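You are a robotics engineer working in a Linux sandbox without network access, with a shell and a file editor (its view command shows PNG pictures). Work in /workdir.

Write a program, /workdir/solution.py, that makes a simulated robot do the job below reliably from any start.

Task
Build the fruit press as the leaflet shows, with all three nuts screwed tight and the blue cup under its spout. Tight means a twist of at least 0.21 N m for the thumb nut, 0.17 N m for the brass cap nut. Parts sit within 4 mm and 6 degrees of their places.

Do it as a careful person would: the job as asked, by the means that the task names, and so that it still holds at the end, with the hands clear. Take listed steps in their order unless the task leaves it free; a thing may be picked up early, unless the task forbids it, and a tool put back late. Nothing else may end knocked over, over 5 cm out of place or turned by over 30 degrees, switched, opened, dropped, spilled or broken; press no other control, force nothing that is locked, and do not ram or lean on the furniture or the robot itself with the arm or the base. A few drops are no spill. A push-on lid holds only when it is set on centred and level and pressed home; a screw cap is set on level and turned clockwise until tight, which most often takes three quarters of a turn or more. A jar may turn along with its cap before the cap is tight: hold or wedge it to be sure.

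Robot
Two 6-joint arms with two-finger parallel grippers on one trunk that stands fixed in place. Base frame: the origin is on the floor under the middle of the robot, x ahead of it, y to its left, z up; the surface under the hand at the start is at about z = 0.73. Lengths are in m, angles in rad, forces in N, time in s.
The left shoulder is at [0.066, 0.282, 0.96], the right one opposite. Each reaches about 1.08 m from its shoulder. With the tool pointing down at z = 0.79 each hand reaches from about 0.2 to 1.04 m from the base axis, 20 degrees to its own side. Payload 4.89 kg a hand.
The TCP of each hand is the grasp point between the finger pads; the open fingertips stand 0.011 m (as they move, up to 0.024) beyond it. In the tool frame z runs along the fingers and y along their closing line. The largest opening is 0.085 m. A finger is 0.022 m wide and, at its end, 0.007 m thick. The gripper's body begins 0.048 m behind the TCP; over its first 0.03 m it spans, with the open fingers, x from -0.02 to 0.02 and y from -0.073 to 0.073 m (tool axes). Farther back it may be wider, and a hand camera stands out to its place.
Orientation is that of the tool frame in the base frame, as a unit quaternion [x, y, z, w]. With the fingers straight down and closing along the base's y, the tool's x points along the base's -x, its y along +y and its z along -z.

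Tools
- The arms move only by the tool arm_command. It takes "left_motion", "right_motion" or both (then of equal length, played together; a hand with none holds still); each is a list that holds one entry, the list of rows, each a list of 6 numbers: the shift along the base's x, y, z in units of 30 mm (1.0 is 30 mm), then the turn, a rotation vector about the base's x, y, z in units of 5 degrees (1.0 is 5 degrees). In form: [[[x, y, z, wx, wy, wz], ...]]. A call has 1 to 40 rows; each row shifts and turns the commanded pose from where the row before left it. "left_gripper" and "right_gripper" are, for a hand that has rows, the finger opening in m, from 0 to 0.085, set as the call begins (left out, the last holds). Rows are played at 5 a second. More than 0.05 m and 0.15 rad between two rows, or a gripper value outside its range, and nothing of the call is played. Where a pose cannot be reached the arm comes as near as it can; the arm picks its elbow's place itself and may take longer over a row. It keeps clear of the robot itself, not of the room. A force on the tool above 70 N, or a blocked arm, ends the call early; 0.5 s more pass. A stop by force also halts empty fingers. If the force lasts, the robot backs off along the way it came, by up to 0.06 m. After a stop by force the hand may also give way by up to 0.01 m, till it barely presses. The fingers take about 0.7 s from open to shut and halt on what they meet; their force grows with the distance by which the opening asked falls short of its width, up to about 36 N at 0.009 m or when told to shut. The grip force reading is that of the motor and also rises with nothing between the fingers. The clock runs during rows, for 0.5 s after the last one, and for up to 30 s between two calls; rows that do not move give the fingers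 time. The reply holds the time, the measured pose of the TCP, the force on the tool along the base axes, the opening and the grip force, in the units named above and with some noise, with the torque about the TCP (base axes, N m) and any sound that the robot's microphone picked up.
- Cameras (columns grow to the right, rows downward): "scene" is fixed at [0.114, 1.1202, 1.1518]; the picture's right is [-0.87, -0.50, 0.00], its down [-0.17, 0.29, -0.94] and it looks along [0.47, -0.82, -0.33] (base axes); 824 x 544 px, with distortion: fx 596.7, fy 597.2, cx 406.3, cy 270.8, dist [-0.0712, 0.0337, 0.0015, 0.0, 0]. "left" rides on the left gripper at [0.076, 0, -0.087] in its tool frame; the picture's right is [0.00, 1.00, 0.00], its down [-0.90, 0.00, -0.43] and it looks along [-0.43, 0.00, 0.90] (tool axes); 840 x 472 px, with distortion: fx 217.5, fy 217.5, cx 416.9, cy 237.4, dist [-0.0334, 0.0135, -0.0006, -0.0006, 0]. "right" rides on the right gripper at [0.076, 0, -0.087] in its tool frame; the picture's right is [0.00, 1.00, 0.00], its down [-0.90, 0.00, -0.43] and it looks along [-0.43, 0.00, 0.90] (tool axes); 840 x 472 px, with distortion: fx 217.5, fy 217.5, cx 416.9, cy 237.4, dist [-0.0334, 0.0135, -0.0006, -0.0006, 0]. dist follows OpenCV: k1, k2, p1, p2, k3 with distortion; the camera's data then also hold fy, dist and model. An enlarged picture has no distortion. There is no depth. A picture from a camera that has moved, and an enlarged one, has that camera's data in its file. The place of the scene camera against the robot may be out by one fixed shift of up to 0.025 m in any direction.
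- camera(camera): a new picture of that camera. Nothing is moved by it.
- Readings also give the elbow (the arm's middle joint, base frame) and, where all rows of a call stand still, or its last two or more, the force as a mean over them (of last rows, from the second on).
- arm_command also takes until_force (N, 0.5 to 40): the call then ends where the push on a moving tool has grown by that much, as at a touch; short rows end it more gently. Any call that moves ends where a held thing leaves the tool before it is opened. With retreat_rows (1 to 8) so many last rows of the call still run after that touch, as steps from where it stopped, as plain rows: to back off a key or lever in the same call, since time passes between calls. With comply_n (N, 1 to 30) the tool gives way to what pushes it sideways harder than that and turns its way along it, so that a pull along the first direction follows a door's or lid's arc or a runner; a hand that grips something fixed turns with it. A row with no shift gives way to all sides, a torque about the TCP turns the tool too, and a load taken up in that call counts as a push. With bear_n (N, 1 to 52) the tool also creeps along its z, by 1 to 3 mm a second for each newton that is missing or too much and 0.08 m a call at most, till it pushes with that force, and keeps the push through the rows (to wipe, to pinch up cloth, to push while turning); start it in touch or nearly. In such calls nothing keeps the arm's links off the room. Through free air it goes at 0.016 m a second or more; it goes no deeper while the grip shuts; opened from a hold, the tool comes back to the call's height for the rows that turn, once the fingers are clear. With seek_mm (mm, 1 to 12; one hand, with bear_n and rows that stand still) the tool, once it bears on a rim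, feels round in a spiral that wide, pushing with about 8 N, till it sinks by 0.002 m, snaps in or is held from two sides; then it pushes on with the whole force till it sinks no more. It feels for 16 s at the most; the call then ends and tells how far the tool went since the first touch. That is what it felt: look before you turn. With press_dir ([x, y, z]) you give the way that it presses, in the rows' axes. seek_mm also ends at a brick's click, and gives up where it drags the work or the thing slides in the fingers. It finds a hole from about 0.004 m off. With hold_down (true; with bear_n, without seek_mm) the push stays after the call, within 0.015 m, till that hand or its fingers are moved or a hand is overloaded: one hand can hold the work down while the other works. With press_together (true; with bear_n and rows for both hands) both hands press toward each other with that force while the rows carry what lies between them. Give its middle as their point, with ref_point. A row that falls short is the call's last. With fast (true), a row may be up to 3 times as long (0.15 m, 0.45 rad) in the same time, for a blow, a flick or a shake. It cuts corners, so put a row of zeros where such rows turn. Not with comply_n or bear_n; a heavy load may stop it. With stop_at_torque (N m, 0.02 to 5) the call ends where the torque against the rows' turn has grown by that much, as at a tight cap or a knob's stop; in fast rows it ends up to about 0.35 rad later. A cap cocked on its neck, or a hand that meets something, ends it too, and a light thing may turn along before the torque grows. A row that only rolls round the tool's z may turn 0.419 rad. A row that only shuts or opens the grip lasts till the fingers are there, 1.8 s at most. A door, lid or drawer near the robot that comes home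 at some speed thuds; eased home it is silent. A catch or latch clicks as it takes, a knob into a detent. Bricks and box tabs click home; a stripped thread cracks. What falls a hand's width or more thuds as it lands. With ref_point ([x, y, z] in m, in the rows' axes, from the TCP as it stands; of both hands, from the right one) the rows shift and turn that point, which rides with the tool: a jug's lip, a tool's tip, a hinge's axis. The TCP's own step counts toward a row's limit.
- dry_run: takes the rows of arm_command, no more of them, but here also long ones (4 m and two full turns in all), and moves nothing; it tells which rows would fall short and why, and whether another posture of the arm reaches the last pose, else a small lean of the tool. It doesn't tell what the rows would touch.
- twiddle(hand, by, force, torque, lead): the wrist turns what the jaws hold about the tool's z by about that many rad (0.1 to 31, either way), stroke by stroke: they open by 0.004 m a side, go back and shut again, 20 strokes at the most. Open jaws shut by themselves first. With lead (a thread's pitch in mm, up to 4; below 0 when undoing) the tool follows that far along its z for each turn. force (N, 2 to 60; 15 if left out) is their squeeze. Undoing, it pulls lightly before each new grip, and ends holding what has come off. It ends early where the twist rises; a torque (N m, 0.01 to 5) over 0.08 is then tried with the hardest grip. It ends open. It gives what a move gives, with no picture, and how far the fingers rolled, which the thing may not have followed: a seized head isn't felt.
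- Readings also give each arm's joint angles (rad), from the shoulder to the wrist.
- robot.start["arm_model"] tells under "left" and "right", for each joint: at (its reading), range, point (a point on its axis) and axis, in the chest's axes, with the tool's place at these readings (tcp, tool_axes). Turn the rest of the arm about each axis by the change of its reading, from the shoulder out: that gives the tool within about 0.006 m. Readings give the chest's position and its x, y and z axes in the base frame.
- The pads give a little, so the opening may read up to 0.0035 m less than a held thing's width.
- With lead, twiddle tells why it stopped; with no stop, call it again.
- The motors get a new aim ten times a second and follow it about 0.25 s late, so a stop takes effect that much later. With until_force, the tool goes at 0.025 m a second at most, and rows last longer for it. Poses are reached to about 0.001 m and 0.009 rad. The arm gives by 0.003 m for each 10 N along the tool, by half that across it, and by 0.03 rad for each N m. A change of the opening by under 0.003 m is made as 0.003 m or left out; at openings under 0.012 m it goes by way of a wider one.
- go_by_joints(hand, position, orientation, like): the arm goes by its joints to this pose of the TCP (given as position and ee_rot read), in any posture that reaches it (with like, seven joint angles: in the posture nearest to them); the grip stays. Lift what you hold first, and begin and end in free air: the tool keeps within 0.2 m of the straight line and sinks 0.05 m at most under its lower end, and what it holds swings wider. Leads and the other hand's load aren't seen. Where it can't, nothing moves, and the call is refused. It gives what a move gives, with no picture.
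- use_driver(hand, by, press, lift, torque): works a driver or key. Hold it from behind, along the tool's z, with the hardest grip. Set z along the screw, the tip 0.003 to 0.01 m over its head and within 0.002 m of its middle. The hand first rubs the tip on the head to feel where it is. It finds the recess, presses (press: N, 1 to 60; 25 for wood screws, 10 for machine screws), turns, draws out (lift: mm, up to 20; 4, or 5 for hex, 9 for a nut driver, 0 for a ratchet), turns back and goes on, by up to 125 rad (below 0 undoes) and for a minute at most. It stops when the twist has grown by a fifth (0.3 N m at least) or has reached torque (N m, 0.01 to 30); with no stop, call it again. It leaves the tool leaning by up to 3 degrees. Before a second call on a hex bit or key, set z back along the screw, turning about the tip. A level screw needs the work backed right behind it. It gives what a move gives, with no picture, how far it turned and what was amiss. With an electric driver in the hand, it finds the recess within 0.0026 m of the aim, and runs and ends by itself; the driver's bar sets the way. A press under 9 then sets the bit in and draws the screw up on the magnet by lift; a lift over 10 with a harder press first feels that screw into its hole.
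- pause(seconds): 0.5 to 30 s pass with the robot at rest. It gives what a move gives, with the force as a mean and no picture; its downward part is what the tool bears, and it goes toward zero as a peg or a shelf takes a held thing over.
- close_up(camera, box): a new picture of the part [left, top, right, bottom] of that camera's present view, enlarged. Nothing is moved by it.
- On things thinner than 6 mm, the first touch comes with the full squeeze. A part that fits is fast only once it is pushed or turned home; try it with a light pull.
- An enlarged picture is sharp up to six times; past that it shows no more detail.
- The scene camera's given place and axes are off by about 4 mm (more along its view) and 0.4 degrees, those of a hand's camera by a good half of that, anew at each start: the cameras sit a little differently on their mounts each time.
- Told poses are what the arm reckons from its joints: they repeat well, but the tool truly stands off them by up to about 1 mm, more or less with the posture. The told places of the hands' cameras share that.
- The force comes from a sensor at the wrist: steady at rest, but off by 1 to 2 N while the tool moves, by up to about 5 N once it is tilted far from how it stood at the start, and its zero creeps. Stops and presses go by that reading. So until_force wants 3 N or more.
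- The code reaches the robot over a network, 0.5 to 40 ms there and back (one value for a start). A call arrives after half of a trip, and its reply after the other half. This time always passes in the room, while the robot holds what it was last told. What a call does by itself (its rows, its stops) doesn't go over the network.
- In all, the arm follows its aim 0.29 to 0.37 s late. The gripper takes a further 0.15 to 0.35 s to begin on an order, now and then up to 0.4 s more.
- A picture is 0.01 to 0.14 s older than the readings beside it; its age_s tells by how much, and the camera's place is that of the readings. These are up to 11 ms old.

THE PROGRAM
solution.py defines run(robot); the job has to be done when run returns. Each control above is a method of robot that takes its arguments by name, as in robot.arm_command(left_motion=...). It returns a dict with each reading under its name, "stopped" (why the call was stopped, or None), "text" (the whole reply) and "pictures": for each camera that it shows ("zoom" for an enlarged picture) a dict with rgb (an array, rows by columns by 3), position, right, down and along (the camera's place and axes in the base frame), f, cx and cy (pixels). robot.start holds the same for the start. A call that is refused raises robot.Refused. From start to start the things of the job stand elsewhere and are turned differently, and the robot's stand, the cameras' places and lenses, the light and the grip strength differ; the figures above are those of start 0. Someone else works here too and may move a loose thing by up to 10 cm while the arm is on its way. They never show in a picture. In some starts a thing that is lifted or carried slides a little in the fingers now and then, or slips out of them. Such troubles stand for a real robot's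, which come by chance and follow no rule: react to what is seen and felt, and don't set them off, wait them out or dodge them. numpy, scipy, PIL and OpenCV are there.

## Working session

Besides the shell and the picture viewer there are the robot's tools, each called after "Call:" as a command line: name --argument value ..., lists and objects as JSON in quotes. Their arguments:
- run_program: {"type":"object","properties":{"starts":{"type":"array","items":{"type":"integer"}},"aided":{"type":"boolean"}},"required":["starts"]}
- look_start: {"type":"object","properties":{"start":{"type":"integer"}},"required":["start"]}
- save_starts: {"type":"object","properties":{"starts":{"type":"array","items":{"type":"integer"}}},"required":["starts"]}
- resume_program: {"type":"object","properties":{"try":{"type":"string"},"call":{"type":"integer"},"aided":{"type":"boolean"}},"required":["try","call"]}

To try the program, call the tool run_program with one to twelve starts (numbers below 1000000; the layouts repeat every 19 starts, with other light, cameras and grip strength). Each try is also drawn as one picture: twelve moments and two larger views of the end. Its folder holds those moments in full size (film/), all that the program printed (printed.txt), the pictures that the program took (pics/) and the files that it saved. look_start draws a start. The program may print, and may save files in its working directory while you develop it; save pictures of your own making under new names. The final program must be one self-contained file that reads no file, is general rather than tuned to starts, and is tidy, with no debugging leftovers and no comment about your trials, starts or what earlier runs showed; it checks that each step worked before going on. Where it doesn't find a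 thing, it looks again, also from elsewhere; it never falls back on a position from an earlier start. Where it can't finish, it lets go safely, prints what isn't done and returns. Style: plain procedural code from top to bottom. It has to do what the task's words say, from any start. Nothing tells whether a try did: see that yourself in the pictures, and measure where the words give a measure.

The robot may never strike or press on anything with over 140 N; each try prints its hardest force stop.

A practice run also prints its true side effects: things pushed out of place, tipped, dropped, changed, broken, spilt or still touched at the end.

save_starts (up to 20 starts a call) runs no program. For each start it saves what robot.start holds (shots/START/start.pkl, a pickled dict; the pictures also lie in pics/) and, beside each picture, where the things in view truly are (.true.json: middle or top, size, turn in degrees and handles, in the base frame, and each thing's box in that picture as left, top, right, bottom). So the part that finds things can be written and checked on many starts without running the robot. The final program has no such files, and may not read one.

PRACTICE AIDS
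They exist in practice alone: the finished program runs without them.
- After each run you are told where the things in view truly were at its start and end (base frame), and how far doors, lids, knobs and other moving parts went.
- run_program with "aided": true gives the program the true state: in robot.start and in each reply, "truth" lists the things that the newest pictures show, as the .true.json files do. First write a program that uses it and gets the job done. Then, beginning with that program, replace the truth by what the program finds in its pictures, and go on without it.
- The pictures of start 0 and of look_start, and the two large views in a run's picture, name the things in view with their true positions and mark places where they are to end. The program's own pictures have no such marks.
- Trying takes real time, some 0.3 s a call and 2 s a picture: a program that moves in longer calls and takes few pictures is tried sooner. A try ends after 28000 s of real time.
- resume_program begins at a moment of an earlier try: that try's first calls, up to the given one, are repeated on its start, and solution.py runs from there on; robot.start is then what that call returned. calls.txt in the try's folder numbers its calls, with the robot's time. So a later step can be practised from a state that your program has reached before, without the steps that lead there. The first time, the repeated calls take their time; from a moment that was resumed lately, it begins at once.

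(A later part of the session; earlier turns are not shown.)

```bash
cd /workdir && ls && ls dev src && wc -l src/* && cat src/00_head* src/10_geometry* src/20_parts*
```

```text
dev
m.png
m1.png
m2.png
m3.png
pics
runs
shots
solution.py
src
start0
dev:
D17.pkl
F2.pkl
L17.pkl
S17.pkl
base0.py
build.py
cfg.json
clean.py
draw.py
ed.py
eng.py
fit2.py
fit3.py
fit4.py
fitL.py
fitR.py
hooks.py
lg.sh
mem.txt
mont.py
names.py
p_floor.py
p_h0.py
p_h1.py
p_h2.py
p_h3.py
p_h4.py
p_hoop.py
p_hoop2.py
p_hoop3.py
p_hoop4.py
p_id.py
p_small.py
shapefit.py
slips.py
src_v1
src_v2
src_v3
src_v4
src_v5
t_a.py
t_arm.py
t_b.py
t_cal.py
t_close.py
t_close2.py
t_close3.py
t_col.py
t_cup.py
t_drop.py
t_fall.py
t_hold.py
t_id.py
t_idv.py
t_lean.py
t_nov.py
t_plan.py
t_reach.py
t_search.py
t_sim.py
t_surv.py
tools.py
x_drop.py
x_gather.py
x_grip.py
x_reach.py
x_rec.py
x_shapes.py
x_slip.py
x_steps.py

src:
00_head.py
10_geometry.py
20_parts.py
30_vision.py
35_search.py
40_room.py
45_motion.py
50_find.py
55_handle.py
57_recover.py
60_run.py
   36 src/00_head.py
  123 src/10_geometry.py
  139 src/20_parts.py
  150 src/30_vision.py
  151 src/35_search.py
  122 src/40_room.py
  175 src/45_motion.py
  210 src/50_find.py
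  397 src/55_handle.py
  209 src/57_recover.py
  124 src/60_run.py
 1836 total
"""Builds the fruit press in the leaflet's order, finding every part with the hand cameras.

Poses are 4 x 4 frames in the base frame (m, rad). A part's frame has its origin under its middle; the stand's x runs
along its posts and its -y through the gap for the spout."""
from functools import lru_cache
from itertools import product

import cv2
import numpy as np
from numpy.linalg import inv, norm
from scipy.spatial import ConvexHull
from scipy.spatial.transform import Rotation

HANDS = ("left", "right")
SIDE = {"left": 1, "right": -1}
OPEN = 0.085

STATE = {}     # the robot, the table's height, the full squeeze, extra room for the arms, the planner's leanings
READINGS = {}  # the robot's newest readings
AIM = {}       # hand: the commanded pose
BASE = {}      # hand: where the arm's base axis meets its shoulder's height
LENS = {}      # hand: the camera's wide picture, for its lens data
BALANCE = {}   # hand: the colour gains that make white things white
CAMERA = {}    # hand: the camera's told pose in the tool frame
MOUNT = {}     # hand: the calibrated correction to that pose
WORLD = {}     # name: pose of each part that is not in a hand
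HELD = {}      # hand: (name, pose in the tool frame)
HOME = {}      # name: the pose in which the part last stood on the table or a tray
LOST = {}      # name: the spot near which a part has gone missing
BUILT = {}     # name of each part that is in place: what it sits on


class Setback(Exception):
    """A step did not work out and may be tried again."""


# ---------------------------------------------------------------- frames

def frame(position=(0, 0, 0), yaw=0.0):
    """A level frame at this position, turned by yaw about the vertical."""
    T = np.eye(4)
    T[:2, :2] = [[np.cos(yaw), -np.sin(yaw)], [np.sin(yaw), np.cos(yaw)]]
    T[:3, 3] = position
    return T


def at(x=0.0, y=0.0, z=0.0, degrees=0.0):
    """The same from millimetres and degrees."""
    return frame((x / 1000, y / 1000, z / 1000), np.radians(degrees))


def twist(x):
    """The frame for a shift x[:3] and a rotation vector x[3:6]."""
    T = frame(x[:3])
    T[:3, :3] = cv2.Rodrigues(np.array(x[3:6], float))[0]
    return T


def shifted(T, dx=0.0, dy=0.0, dz=0.0):
    return frame((dx, dy, dz)) @ T


def apply(T, points):
    return np.asarray(points, float) @ T[:3, :3].T + T[:3, 3]


def yaw_of(T):
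    return np.arctan2(T[1, 0] - T[0, 1], T[0, 0] + T[1, 1])


def tilt_of(T):
    return np.arccos(np.clip(T[2, 2], -1, 1))


def turn_between(A, B):
    return Rotation.from_matrix(B[:3, :3] @ A[:3, :3].T).as_rotvec()


def wrap(angle, period=2 * np.pi):
    return (angle + period / 2) % period - period / 2


def apart(A, B):
    """Level distance between two frames."""
    return norm(A[:2, 3] - B[:2, 3])


# ---------------------------------------------------------------- shapes, as unions of convex solids (mm)

def lathe(profile, x=0.0, y=0.0, sides=36, phase=0.0):
    """Corners of a convex solid of revolution; profile lists (radius, height)."""
    a = np.radians(phase) + np.arange(sides) * 2 * np.pi / sides
    return np.vstack([np.c_[x + r * np.cos(a), y + r * np.sin(a), a * 0 + z] for r, z in profile])


def rod(radius, z0, z1, x=0.0, y=0.0, sides=36):
    return lathe([(radius, z0), (radius, z1)], x, y, sides)


def block(x0, x1, y0, y1, z0, z1):
    return np.array([(x, y, z) for x in (x0, x1) for y in (y0, y1) for z in (z0, z1)], float)


def turned(points, degrees):
    return apply(frame(yaw=np.radians(degrees)), points)


def wall(profile, angles, x=0.0):
    """A ring's segments between these angles; profile is its convex cross-section."""
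    section = np.array([(r, 0, z) for r, z in profile], float)
    return [np.vstack([turned(section, a), turned(section, b)]) + (x, 0, 0) for a, b in zip(angles, angles[1:])]


def tube(r0, r1, z0, z1, angles, x=0.0):
    return wall([(r0, z0), (r1, z0), (r1, z1), (r0, z1)], angles, x)


def hull_of(points):
    hull = ConvexHull(points)
    planes = hull.equations[np.unique(hull.equations.round(5), axis=0, return_index=True)[1]]
    middle = (points.min(0) + points.max(0)) / 2
    return hull, (planes, middle, norm(points - middle, axis=1).max())


def shape(solids, spacing, plain=()):
    """Points along the outer edges of the solids; the plain solids hide edges but have none."""
    corners = [np.asarray(s, float) / 1000 for s in list(solids) + list(plain)]
    hulls, bodies = zip(*map(hull_of, corners))
    rows = []
    for k, hull in enumerate(hulls[:len(solids)]):
        normals = hull.equations[:, :3]
        for i, (triangle, neighbours) in enumerate(zip(hull.simplices, hull.neighbors)):
            for c, j in enumerate(neighbours):
                if j > i and normals[i] @ normals[j] < 0.9999:
                    a, b = corners[k][np.delete(triangle, c)]
                    count = max(1, int(round(norm(b - a) * 1000 / spacing)))
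                    rows += [np.r_[a + (b - a) * (m + 0.5) / count, (b - a) / norm(b - a), normals[i], normals[j], k]
                             for m in range(count)]
    rows = np.array(rows).reshape(-1, 13)
    for k, (planes, _, _) in enumerate(bodies):
        rows = rows[(rows[:, 12] == k) | ((rows[:, :3] @ planes[:, :3].T + planes[:, 3]).max(1) > 5e-5)]
    return {"points": rows[:, :3], "tangents": rows[:, 3:6], "n1": rows[:, 6:9], "n2": rows[:, 9:12],
            "bodies": bodies, "solids": corners, "corners": np.vstack(corners)}


def hidden(points, eye, bodies):
    """Which points the convex bodies hide from the eye."""
    rays = eye - points
    out = np.zeros(len(points), bool)
    for planes, middle, radius in bodies:
        t = np.clip(((middle - points) * rays).sum(1) / (rays * rays).sum(1), 0, 1)
        near = np.flatnonzero(~out & (norm(points + t[:, None] * rays - middle, axis=1) < radius))
        if len(near):
            height = points[near] @ planes[:, :3].T + planes[:, 3]
            slope = rays[near] @ planes[:, :3].T
            t = -height / np.where(np.abs(slope) < 1e-12, 1e-12, slope)
            out[near] = np.where(slope <= -1e-12, t, 0).max(1) < np.where(slope > -1e-12, t, 1).min(1)
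    return out


# ---------------------------------------------------------------- the parts

POST_X, POST_TOP, STUD_TOP, PLATE_TOP = 106, 200, 232, 70
PAN_FLOOR, SLOT_FLOOR, SLOT_RADIUS, FLOOR_TOP, HOOP_SEAT = 4, 5, 48.6, 21, 77
CUP_OUT = 125
RACK = [(x, y) for y in (-35, 35) for x in range(-112, 113, 56)]
TRAY_TOP = 0.005
STAVE = np.vstack([block(-12, 12, -4.5, 4.5, 2.2, 85.8), block(-10.9, 10.9, -3.4, 3.4, 0, 88)])


def arc(count, start=0, end=360):
    return np.linspace(start, end, count + 1)


def ring_wall(angles):
    return wall([(78.8, PLATE_TOP), (86.2, PLATE_TOP), (86.2, 80), (81.2, 80), (78.8, 77)], angles)


def stand_shape():
    solids = [np.vstack([rod(29.3, 59.6, PLATE_TOP - 0.7, x, y, 24) for x in (-98.3, 98.3) for y in (-60.3, 60.3)])]
    solids += ring_wall(arc(28, -79.2, 259.2))
    for x in (-POST_X, POST_X):
        solids += [rod(12, PLATE_TOP, 77.7, x), rod(8, 77.7, POST_TOP, x), rod(3.9, POST_TOP, 226.5, x, sides=16),
                   lathe([(3.2, 226.5), (3.2, STUD_TOP - 1), (2.2, STUD_TOP)], x, sides=16)]
    return shape(solids, 5)


def pan_shape():
    solids = wall([(72.8, 0), (77.8, 0), (77.8, 22.3), (75.2, 22.3), (72.8, 19.2)], arc(28, -80.1, 260.1))
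    solids += [block(x - 1.35, x + 1.35, -119.6, -73.2, 0, 16) for x in (-10.95, 10.95)]
    section = ((60.6, PAN_FLOOR), (66, PAN_FLOOR), (66, 12.3), (63, 12.3), (60.6, 8))
    lug = [(x, y, z) for x in (-12, 12) for y, z in section]
    solids += [turned(lug, 72 * k) for k in range(5)]
    return shape(solids, 4, [rod(72.5, 0, PAN_FLOOR), block(-9.6, 9.6, -119.6, -70, 0, PAN_FLOOR)])


def floor_shape():
    k = 1 / np.cos(np.pi / 10)
    solids = wall([(54.5 * k, 0), (59.8 * k, 0), (59.8 * k, 21), (56.5 * k, 21), (54.5 * k, 18)], arc(10))
    solids.append(lathe([(43.7 * k, 0), (43.7 * k, 21.5)], sides=10))
    return shape(solids, 4, [lathe([(57 * k, 0), (57 * k, SLOT_FLOOR)], sides=10)])


def bar_shape():
    solids = [block(-96, 96, -9, 9, 2, 17.6), rod(17.9, 0, 28), rod(7.2, 28, 68.5, sides=24), rod(11, 68.5, 72.5),
              lathe([(7.5, 72.5), (7.5, 86.3), (5.3, 88.2)], sides=4), rod(2.8, 88.2, 100, sides=16)]
    for x in (-POST_X, POST_X):
        solids += tube(4.6, 13.9, 0, 20.3, arc(24), x)
    return shape(solids, 3)


def wheel_shape():
    ball = lathe([(4.1, 0), (8, 4.4), (8, 11.6), (4.1, 16)], 50, sides=12)
    spoke = rod(4.4, 14, 44, sides=12)[:, ::-1] + (0, 0, 8)
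    return shape(tube(8.25, 18.8, 0, 16, arc(4)) + [turned(s, 90 * k) for k in range(4) for s in (ball, spoke)], 3)


def part(model, colour, level, symmetry):
    """level: height (mm) of the outline that is searched for; symmetry: equal turns in a circle, 0 if round."""
    return dict(model, colour=colour, level=level / 1000, symmetry=symmetry)


PARTS = {
    "stand": part(stand_shape(), "red", PLATE_TOP, 2),
    "cup": part(shape(wall([(25, 0), (28.9, 54), (25.7, 54), (22, 0)], arc(36)), 4, [rod(23, 0, 3)]), "blue", 54, 0),
    "pan": part(pan_shape(), "grey", 19.5, 1),
    "floor": part(floor_shape(), "dark", 21, 10),
    "stave": part(shape([STAVE], 2), "wood", 88, 2),
    "rack": part(shape([STAVE + (x, y, 0) for x, y in RACK], 3,
                       [block(x - 15.5, x + 15.5, y - 8, y + 8, 0, 22) for x, y in RACK]), "wood", 88, 2),
    "hoop": part(shape(wall([(60.6, 0), (61.4, 0), (61.4, 20), (45.5, 20), (45.5, 16)], arc(48)), 4), "grey", 20, 0),
    "plunger": part(shape([rod(42.5, 0, 16), lathe([(16, 16), (16, 88), (14, 90)]), rod(11.9, 90, 91)], 4),
                    "wood", 16, 0),
    "crossbar": part(bar_shape(), "red", 19, 2),
    "thumb nut": part(shape([lathe([(14.7, 6.3), (14.7, 19), (13.1, 21)]), rod(9, 0, 6.3), rod(4, -0.1, 1)], 2),
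                      "dark", 18, 0),
    "handwheel": part(wheel_shape(), "red or dark", 14, 4),
    "cap nut": part(shape([lathe([(12.2, 0), (12.2, 16.1), (8.55, 20.3)]), rod(3, -0.1, 1)], 2), "brass", 17, 0),
}
# kind: the tilts (degrees) at which a fallen part can come to lie; at the first it lies on its side
FALLS = {"cup": (86, 180), "stave": (90, 45), "hoop": (180,), "plunger": (110, 180), "crossbar": (95,),
         "thumb nut": (90, 43, 180), "cap nut": (90, 131, 180)}
RING_BACK = shape(ring_wall(arc(4, 66, 114)), 2)
RING_BACK = dict(RING_BACK, **{key: RING_BACK[key][np.abs(RING_BACK["points"][:, 0]) < 0.012]
                               for key in ("points", "tangents", "n1", "n2")})
FIXTURES = {"holder": shape([block(-15.5, 15.5, -8, 8, 0, 22)], 4),
            "leaflet": shape([], 1, [block(0.37 * z, 200, -240, 240, 0, z + 15) for z in range(0, 280, 15)])}


def kind_of(name):
    return name.rstrip(" 0123456789")


def model_of(name):
    return FIXTURES.get(kind_of(name)) or PARTS[kind_of(name)]


def corners_of(name, T):
    return apply(T, model_of(name)["corners"])


def resting(name, tilt):
    """The part's poses on a level top at this tilt (degrees), each in a level frame under its middle."""
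    rests = []
    for spin in (0, 90) if kind_of(name) == "stave" and tilt else (0,):
        T = twist((0, 0, 0, np.radians(tilt), 0, 0)) @ at(degrees=spin)
        low, high = (limit(corners_of(name, T), axis=0) for limit in (np.min, np.max))
        rests.append(frame(-np.r_[(low + high)[:2] / 2, low[2]]) @ T)
    return rests


def rests_of(name):
    return [np.eye(4)] + [T for tilt in FALLS.get(kind_of(name), ()) for T in resting(name, tilt)]


def scenery(*without):
    return [(model_of(name), T) for name, T in WORLD.items() if name not in without]


def fingertip(width):
    """How far the fingertips stand beyond the TCP at this opening."""
    return np.sqrt(0.05715 ** 2 - (width / 2 - 0.0052) ** 2) - 0.0330


@lru_cache(None)
def hand_shape(width_mm):
    """The gripper with its camera, in the tool frame."""
    half, tip = width_mm / 2, fingertip(width_mm / 1000) * 1000
    elbow = 64 + half * 0.28
    finger = [block(-11, 11, half, half + 7, tip - 38, tip), block(-11, 11, half + 6, half + 13, tip - 42, tip - 6),
              np.vstack([block(-19, 19, half, half + 29, tip - 52, tip - 41), block(-19, 19, 5, elbow, -98, tip - 85)])]
    body = np.vstack([block(-19, 19, -18, 18, -60, -48), block(-19, 19, -42, 42, -105, -78)])
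    return shape([], 1, finger + [f * (1, -1, 1) for f in finger] + [body, rod(39, -200, -97, sides=12),
                                                                   block(-54, -30, -25, 25, -128, -81)])


CAMERA_BODY = shape([], 1, [block(59, 100, -25, 25, -118, -78)])
```

```bash
cd /workdir && cat src/30_vision* src/35_search*
```

```text
# ---------------------------------------------------------------- fitting shapes to pictures

NUDGES = [twist(1e-5 * axis) for axis in np.eye(6)]
FAR, NEAR = (0.008, 0.005, 0.003, 0.0015, 0.0008, 0.0005), (0.003, 0.0015, 0.0008, 0.0005)


def camera_of(view):
    return view["told"] @ MOUNT[view["hand"]]


def pixels(view, camera, points):
    q = (points - camera[:3, 3]) @ camera[:3, :3]
    depth = np.maximum(q[..., 2], 1e-3)
    x, y = q[..., 0] / depth, q[..., 1] / depth
    if "dist" in view:
        k1, k2, p1, p2 = view["dist"][:4]
        r2 = np.minimum(x * x + y * y, 6.0)
        gain = 1 + k1 * r2 + k2 * r2 * r2
        x, y = x * gain + 2 * p1 * x * y + p2 * (r2 + 2 * x * x), y * gain + p1 * (r2 + 2 * y * y) + 2 * p2 * x * y
    return np.stack([view["cx"] + view["f"] * x, view["cy"] + view.get("fy", view["f"]) * y], -1)


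def outer_edges(model, eye):
    """Which of the model's edge points are on an outline or a crease for an eye at this place in its frame."""
    rays = (eye - model["points"]) / norm(eye - model["points"], axis=1)[:, None]
    f1, f2, along = ((rays * model[key]).sum(1) for key in ("n1", "n2", "tangents"))
    crease = (model["n1"] * model["n2"]).sum(1) < 0.85
    drawn = ((f1 * f2 < 0) | ((f1 > 0) & (f2 > 0) & crease)) & (np.abs(along) < 0.95)
    drawn[drawn] = ~hidden((model["points"] + 1e-4 * (model["n1"] + model["n2"]))[drawn], eye, model["bodies"])
    return drawn


def visible_edges(view, model, T, others):
    """Indices of the model's edge points that this view should show."""
    camera, points = camera_of(view), apply(T, model["points"] + 1e-4 * (model["n1"] + model["n2"]))
    foot = np.clip(points[:, 2].min(), STATE["table"], STATE["table"] + TRAY_TOP)
    drawn = outer_edges(model, apply(inv(T), camera[:3, 3])) & (points[:, 2] > foot + 0.003)
    uv = pixels(view, camera, points)
    rows, columns = view["rgb"].shape[:2]
    index = np.flatnonzero(drawn & (uv > 5).all(1) & (uv < (columns - 6, rows - 6)).all(1))
    for other, W in list(others) + view["fingers"]:
        index = index[~hidden(apply(inv(W), points[index]), apply(inv(W), camera[:3, 3]), other["bodies"])]
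    return index


def edge_candidates(view, uv, normals, step):
    """The strongest colour edges along each normal: their offsets in pixels and their weights."""
    blur = round(max(0.8, 0.6 * step) * 2) / 2
    if blur not in view["blurred"]:
        view["blurred"][blur] = cv2.GaussianBlur(view["rgb"].astype(np.float32), (0, 0), blur)
    offsets = np.arange(-15, 16) * step
    profile = 0
    for side in (-2.0, 0.0, 2.0):
        line = uv[:, None] + offsets[None, :, None] * normals[:, None] + side * (normals[:, ::-1] * (1, -1))[:, None]
        profile = profile + cv2.remap(view["blurred"][blur], line.astype(np.float32), None, cv2.INTER_LINEAR,
                                      borderMode=cv2.BORDER_REPLICATE) / 3
    change = profile[:, 2:] - profile[:, :-2]
    slope = norm(change - 0.5 * change.mean(2, keepdims=True), axis=2) / (profile[:, 1:-1].mean(2) + 60)
    before, here, after = slope[:, :-2], slope[:, 1:-1], slope[:, 2:]
    peaks = np.where((here > before) & (here >= after), here, 0)
    exact = offsets[2:-2] + step * 0.5 * (after - before) / np.maximum(2 * here - before - after, 1e-9)
    best = np.argsort(-peaks, axis=1)[:, :4]
    strength = np.take_along_axis(peaks, best, 1)
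    weights = strength ** 3 / (strength ** 3 + 0.03 ** 3) * np.sqrt(strength / (strength[:, :1] + 1e-9))
    return np.where(strength > 0, np.take_along_axis(exact, best, 1), 0), weights


def measure_edges(view, points, tangents, reach):
    """Looks for edges within reach (m) across these world points."""
    camera = camera_of(view)
    uv = pixels(view, camera, points)
    along = pixels(view, camera, points + 1e-4 * tangents) - uv
    normals = along[:, ::-1] * (1, -1) / (norm(along, axis=1)[:, None] + 1e-12)
    scale = view["f"] / np.median((points - camera[:3, 3]) @ camera[:3, 2])
    step = max(0.6, reach * scale / 12)
    return (uv, normals, step, scale) + edge_candidates(view, uv, normals, step)


def solve_edges(jacobian, offsets, weights, widths, prior, x):
    """The step that lays the most points on edges, each point choosing softly among its candidates."""
    dx = np.zeros(len(x))
    for shrink in (1.0, 1.0, 0.7, 0.7, 0.5, 0.5, 0.35, 0.35):
        width = np.maximum(widths * shrink, 0.9)[:, None]
        w = weights * np.exp(-0.5 * ((offsets - (jacobian @ dx)[:, None]) / width) ** 2)
        w = w / (w.sum(1, keepdims=True) + 0.25) / width ** 2
        H = (jacobian * w.sum(1)[:, None]).T @ jacobian + np.diag(prior ** -2.0)
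        dx = np.linalg.solve(H, jacobian.T @ (w * offsets).sum(1) - x / prior ** 2)
    return dx


def fit_all(views, things, slack, reaches, others=(), mount=None, pivot=np.eye(4)):
    """Adjusts the poses of things, a list of (model, pose), and with mount that hand's camera too.

    slack gives how far a pose may move along and about the axes of pivot, a frame in the thing's own.
    Returns the poses and their scores."""
    count = 6 * len(things)
    prior = np.maximum(np.r_[np.tile(slack, len(things)), [0.002] * 3 + [0.004] * 3], 1e-7)
    x = np.zeros(count + 6)
    first_mount = MOUNT[mount] if mount else None
    poses = [T for _, T in things]
    for reach in reaches:
        blocks = []
        for view in views:
            camera = camera_of(view)
            for k, (model, _) in enumerate(things):
                T = poses[k]
                rest = [(m, W) for j, ((m, _), W) in enumerate(zip(things, poses)) if j != k]
                index = visible_edges(view, model, T, list(others) + rest)
                if len(index) < 6:
                    continue
                P = model["points"][index]
                uv, normals, step, _, offsets, weights = measure_edges(
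                    view, apply(T, P), model["tangents"][index] @ T[:3, :3].T, reach)
                J = np.zeros((len(P), len(x)))
                for i, nudge in enumerate(NUDGES):
                    if slack[i]:
                        moved = apply(T @ pivot @ nudge @ inv(pivot), P)
                        J[:, 6 * k + i] = ((pixels(view, camera, moved) - uv) * normals).sum(1) / 1e-5
                    if mount:
                        J[:, count + i] = ((pixels(view, camera @ nudge, apply(T, P)) - uv) * normals).sum(1) / 1e-5
                blocks.append((J, offsets, weights, np.full(len(P), 5 * step if step > 0.6 else 2.0)))
        if not blocks:
            return poses, [0.0] * len(things)
        x += solve_edges(*map(np.concatenate, zip(*blocks)), prior, x)
        poses = [T @ pivot @ twist(x[6 * k:6 * k + 6]) @ inv(pivot) for k, (_, T) in enumerate(things)]
        if mount:
            MOUNT[mount] = first_mount @ twist(x[count:])
    placed = [(model, T) for (model, _), T in zip(things, poses)]
    return poses, [score(views, *placed[k], list(others) + placed[:k] + placed[k + 1:]) for k in range(len(placed))]


def fit(views, model, T, slack, reaches, others=(), pivot=np.eye(4)):
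    slack = np.multiply(slack, [1, 1, 1, 1, 1, model["symmetry"] > 0])
    poses, scores = fit_all(views, [(model, T)], slack, reaches, others, pivot=pivot)
    return poses[0], scores[0]


def score(views, model, T, others=()):
    """The share of the model's visible edge points that lie on an edge in the pictures."""
    hits = [np.zeros(0)]
    for view in views:
        index = visible_edges(view, model, T, others)
        if len(index) >= 6:
            _, _, _, scale, offsets, weights = measure_edges(
                view, apply(T, model["points"][index]), model["tangents"][index] @ T[:3, :3].T, 0)
            hits.append((weights * np.exp(-0.5 * (offsets / max(1.0, 0.0003 * scale)) ** 2)).max(1))
    hits = np.concatenate(hits)
    return hits.sum() / (len(hits) + 5)


# ---------------------------------------------------------------- searching pictures for parts

def coloured(rgb, colour):
    """How well each pixel has this colour, from 0 to 1."""
    r, g, b = np.moveaxis(np.log(rgb + 6.0), -1, 0)
    warm, yellow = r - g, g - b

    def above(value, limit, softness):
        return np.clip((value - limit) / softness + 0.5, 0, 1)

    grey = above(0.27, np.abs(warm), 0.1) * above(0.3, np.abs(yellow), 0.1)
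    dark = grey * above(np.log(0.6 * np.percentile(rgb.max(-1), 90) + 6), np.maximum(r, b), 0.25)
    red = above(warm, 0.62, 0.15)
    return {"red": red, "dark": dark, "red or dark": np.maximum(red, dark), "grey": grey * (1 - 0.7 * dark),
            "blue": above(b - r, 0.45, 0.2), "brass": above(yellow - warm, 0.36, 0.16),
            "wood": above(r - b, 0.35, 0.15) * (1 - red)}[colour]


def top_view(view, middle, z, radius, cell):
    """The picture as it would lie on the level z; rows run along y and columns along x."""
    steps = np.arange(-int(radius / cell), int(radius / cell) + 1) * cell
    x, y = np.meshgrid(middle[0] + steps, middle[1] + steps)
    uv = pixels(view, camera_of(view), np.stack([x, y, x * 0 + z], -1)).astype(np.float32)
    rgb = cv2.remap(cv2.GaussianBlur(view["rgb"].astype(np.float32), (0, 0), 0.7), uv, None, cv2.INTER_LINEAR,
                    borderMode=cv2.BORDER_REPLICATE)
    return rgb * BALANCE[view["hand"]], x, y, (uv > 0).all(-1) & (uv < view["rgb"].shape[1::-1]).all(-1)


def edge_field(rgb):
    """Edge directions as doubled angles, with a strength that saturates."""
    smooth = cv2.GaussianBlur(rgb, (0, 0), 0.8)
    gx, gy = (cv2.Sobel(smooth, -1, dx, 1 - dx) / (8 * smooth.mean(2, keepdims=True) + 480) for dx in (1, 0))
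    c, s = (gx * gx - gy * gy).sum(2), 2 * (gx * gy).sum(2)
    strength = np.hypot(c, s) + 0.025 ** 2
    return c / strength, s / strength


def outline_template(model, T, cell):
    """The outline and the filled area of a part from above, as correlation kernels; if upright, only at its level."""
    P, t = apply(T, model["points"]), model["tangents"] @ T[:3, :3].T
    solids = [apply(T, corners) for corners in model["solids"]]
    if tilt_of(T) < 0.01:
        upward = (model["n1"] + model["n2"])[:, 2] > -0.01
        keep = (np.abs(P[:, 2] - model["level"]) < 0.0045) & (np.abs(t[:, 2]) < 0.3) & upward
        solids = [Q for Q in solids if abs(Q[:, 2].max() - model["level"]) < 0.0045]
    else:
        keep = outer_edges(model, apply(inv(T), (0, 0, 10))) & (np.abs(t[:, 2]) < 0.7)
    half = int(np.abs(np.vstack(solids + [P[keep]])[:, :2]).max() / cell) + 3
    column, row = (np.round(P[keep, :2] / cell).astype(int) + half).T
    angle = 2 * np.arctan2(t[keep, 0], -t[keep, 1])
    kernels = np.zeros((3, 2 * half + 1, 2 * half + 1), np.float32)
    np.add.at(kernels[0], (row, column), np.cos(angle) / keep.sum())
    np.add.at(kernels[1], (row, column), np.sin(angle) / keep.sum())
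    for Q in solids:
        cv2.fillConvexPoly(kernels[2], cv2.convexHull(np.round(Q[:, :2] / cell).astype(np.int32) + half), 1)
    kernels[2] /= kernels[2].sum()
    return kernels


def search(view, model, middle, radius, foot, count, rest=np.eye(4)):
    """The likeliest poses, with their values, of a part that rests on the height foot within radius of middle."""
    corners = apply(rest, model["corners"])
    level = model["level"] if tilt_of(rest) < 0.01 else 0.6 * corners[:, 2].max()
    symmetry = model["symmetry"] if abs(rest[2, 2]) > 0.99 else 1
    size = norm(corners[:, :2], axis=1).max()
    cell = 0.001 if size < 0.03 else 0.0015 if size < 0.07 else 0.002
    rgb, x, y, seen = top_view(view, middle, foot + level, radius + size, cell)
    fields = [f * seen for f in edge_field(rgb) + (coloured(rgb, model["colour"]).astype(np.float32),)]
    steps = int(2 * np.pi / symmetry * size / cell / 2.5) + 1 if symmetry else 1
    best, best_yaw = np.full(x.shape, -1.0), np.zeros(x.shape)
    for yaw in np.arange(steps) * 2 * np.pi / max(symmetry, 1) / steps:
        c, s, fill = (cv2.filter2D(f, -1, k, borderType=cv2.BORDER_CONSTANT)
                      for f, k in zip(fields, outline_template(model, frame(yaw=yaw) @ rest, cell)))
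        value = (c + s + 0.2) * np.clip(fill / 0.7, 0, 1)
        best_yaw[value > best] = yaw
        best = np.maximum(best, value)
    best[np.hypot(x - middle[0], y - middle[1]) > radius] = -1
    found = []
    while len(found) < count and best.max() > 0.3:
        peak = np.unravel_index(best.argmax(), best.shape)
        found.append((frame((x[peak], y[peak], foot), best_yaw[peak]) @ rest, best[peak]))
        best[np.hypot(x - x[peak], y - y[peak]) < max(0.012, size / 4)] = -1
    return found


def likeliest(views, model, T, moves, others, cell=0.001):
    """The pose T @ move whose edges lie best on those in the pictures, blurred to this cell size."""
    poses = T @ np.array(moves)
    turn = poses[:, :3, :3].transpose(0, 2, 1)
    value = np.zeros(len(poses))
    for view in views:
        camera = camera_of(view)
        index = visible_edges(view, model, T, others)
        index = index[::len(index) // 300 + 1]
        if len(index) >= 6:
            points = model["points"][index] @ turn + poses[:, None, :3, 3]
            uv = pixels(view, camera, points)
            along = pixels(view, camera, points + 1e-4 * model["tangents"][index] @ turn) - uv
            angle = 2 * np.arctan2(along[..., 0], -along[..., 1])
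            zoom = round(min(1, norm(points[0].mean(0) - camera[:3, 3]) / view["f"] / cell), 2)
            if zoom not in view["fields"]:
                view["fields"][zoom] = edge_field(cv2.resize(view["rgb"].astype(np.float32), None, fx=zoom, fy=zoom,
                                                             interpolation=cv2.INTER_AREA))
            c, s = (cv2.remap(field, ((uv + 0.5) * zoom - 0.5).astype(np.float32), None, cv2.INTER_LINEAR)
                    for field in view["fields"][zoom])
            value += (c * np.cos(angle) + s * np.sin(angle)).sum(1)
    return poses[value.argmax()] if value.any() else T


def jolts(model, scale, count):
    """No move, then a scatter of small ones about the part's middle."""
    middle = frame(model["points"].mean(0))
    size = norm(model["corners"] - middle[:3, 3], axis=1).max()
    spread = np.r_[[0.004] * 3, np.multiply(min(0.005 / size, 0.25), (1, 1, model["symmetry"] > 0))]
    steps = np.random.default_rng(round(100 * scale)).normal(0, scale * spread, (count, 6))
    return [np.eye(4)] + [middle @ twist(x) @ inv(middle) for x in steps]


def polish(views, model, T, others, scales):
    """The best fit, with its score, that is reached from T by jolts of these sizes."""
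    middle, slack = frame(model["points"].mean(0)), (0.004, 0.004, 0.004, 0.1, 0.1, 0.1)
    for scale in scales:
        T, quality = max((fit(views, model, T @ jolt, slack, NEAR[:3], others, middle)
                          for jolt in jolts(model, scale, 8 * (scale > 0))), key=lambda result: result[1])
    return T, quality


def tumble(views, model, T, others):
    """The pose near T, however raised or tilted, that fits the views best, and its score."""
    middle = frame(model["points"].mean(0))
    ray = camera_of(views[0])[:3, 3] - (T @ middle)[:3, 3]
    tilts = [middle @ twist((0, 0, 0, *T[:3, :3].T @ (a, b, 0))) @ inv(middle)
             for a in np.arange(-3, 4) * 0.13 for b in np.arange(-3, 4) * 0.13]
    lifts = [inv(T) @ frame(ray / norm(ray) * lift) @ T for lift in np.arange(-0.008, 0.05, 0.004)]
    scales = (2.2, 1.8, 1.4, 1, 0.7, 0.4) if np.ptp(model["corners"], axis=0).max() > 0.14 else (1, 0.7, 0.4)
    T = likeliest(views, model, T, [lift @ tilt for lift in lifts for tilt in tilts], (), 0.0025 * scales[0])
    for scale in scales:
        T = likeliest(views, model, T, jolts(model, scale, 500), others, 0.0025 * scale)
    return polish(views, model, T, others, [0])


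def turns(count):
    return [frame(yaw=2 * np.pi * k / count) for k in range(count)]


def nearby(model):
    """Level moves of up to 12 mm and 16 degrees."""
    steps = np.arange(-12, 13, 2)
    angles = {0: [0], 1: range(-16, 17, 2)}.get(model["symmetry"], range(-6, 7, 2))
    return [at(x, y, 0, a) for x in steps for y in steps for a in angles]
```

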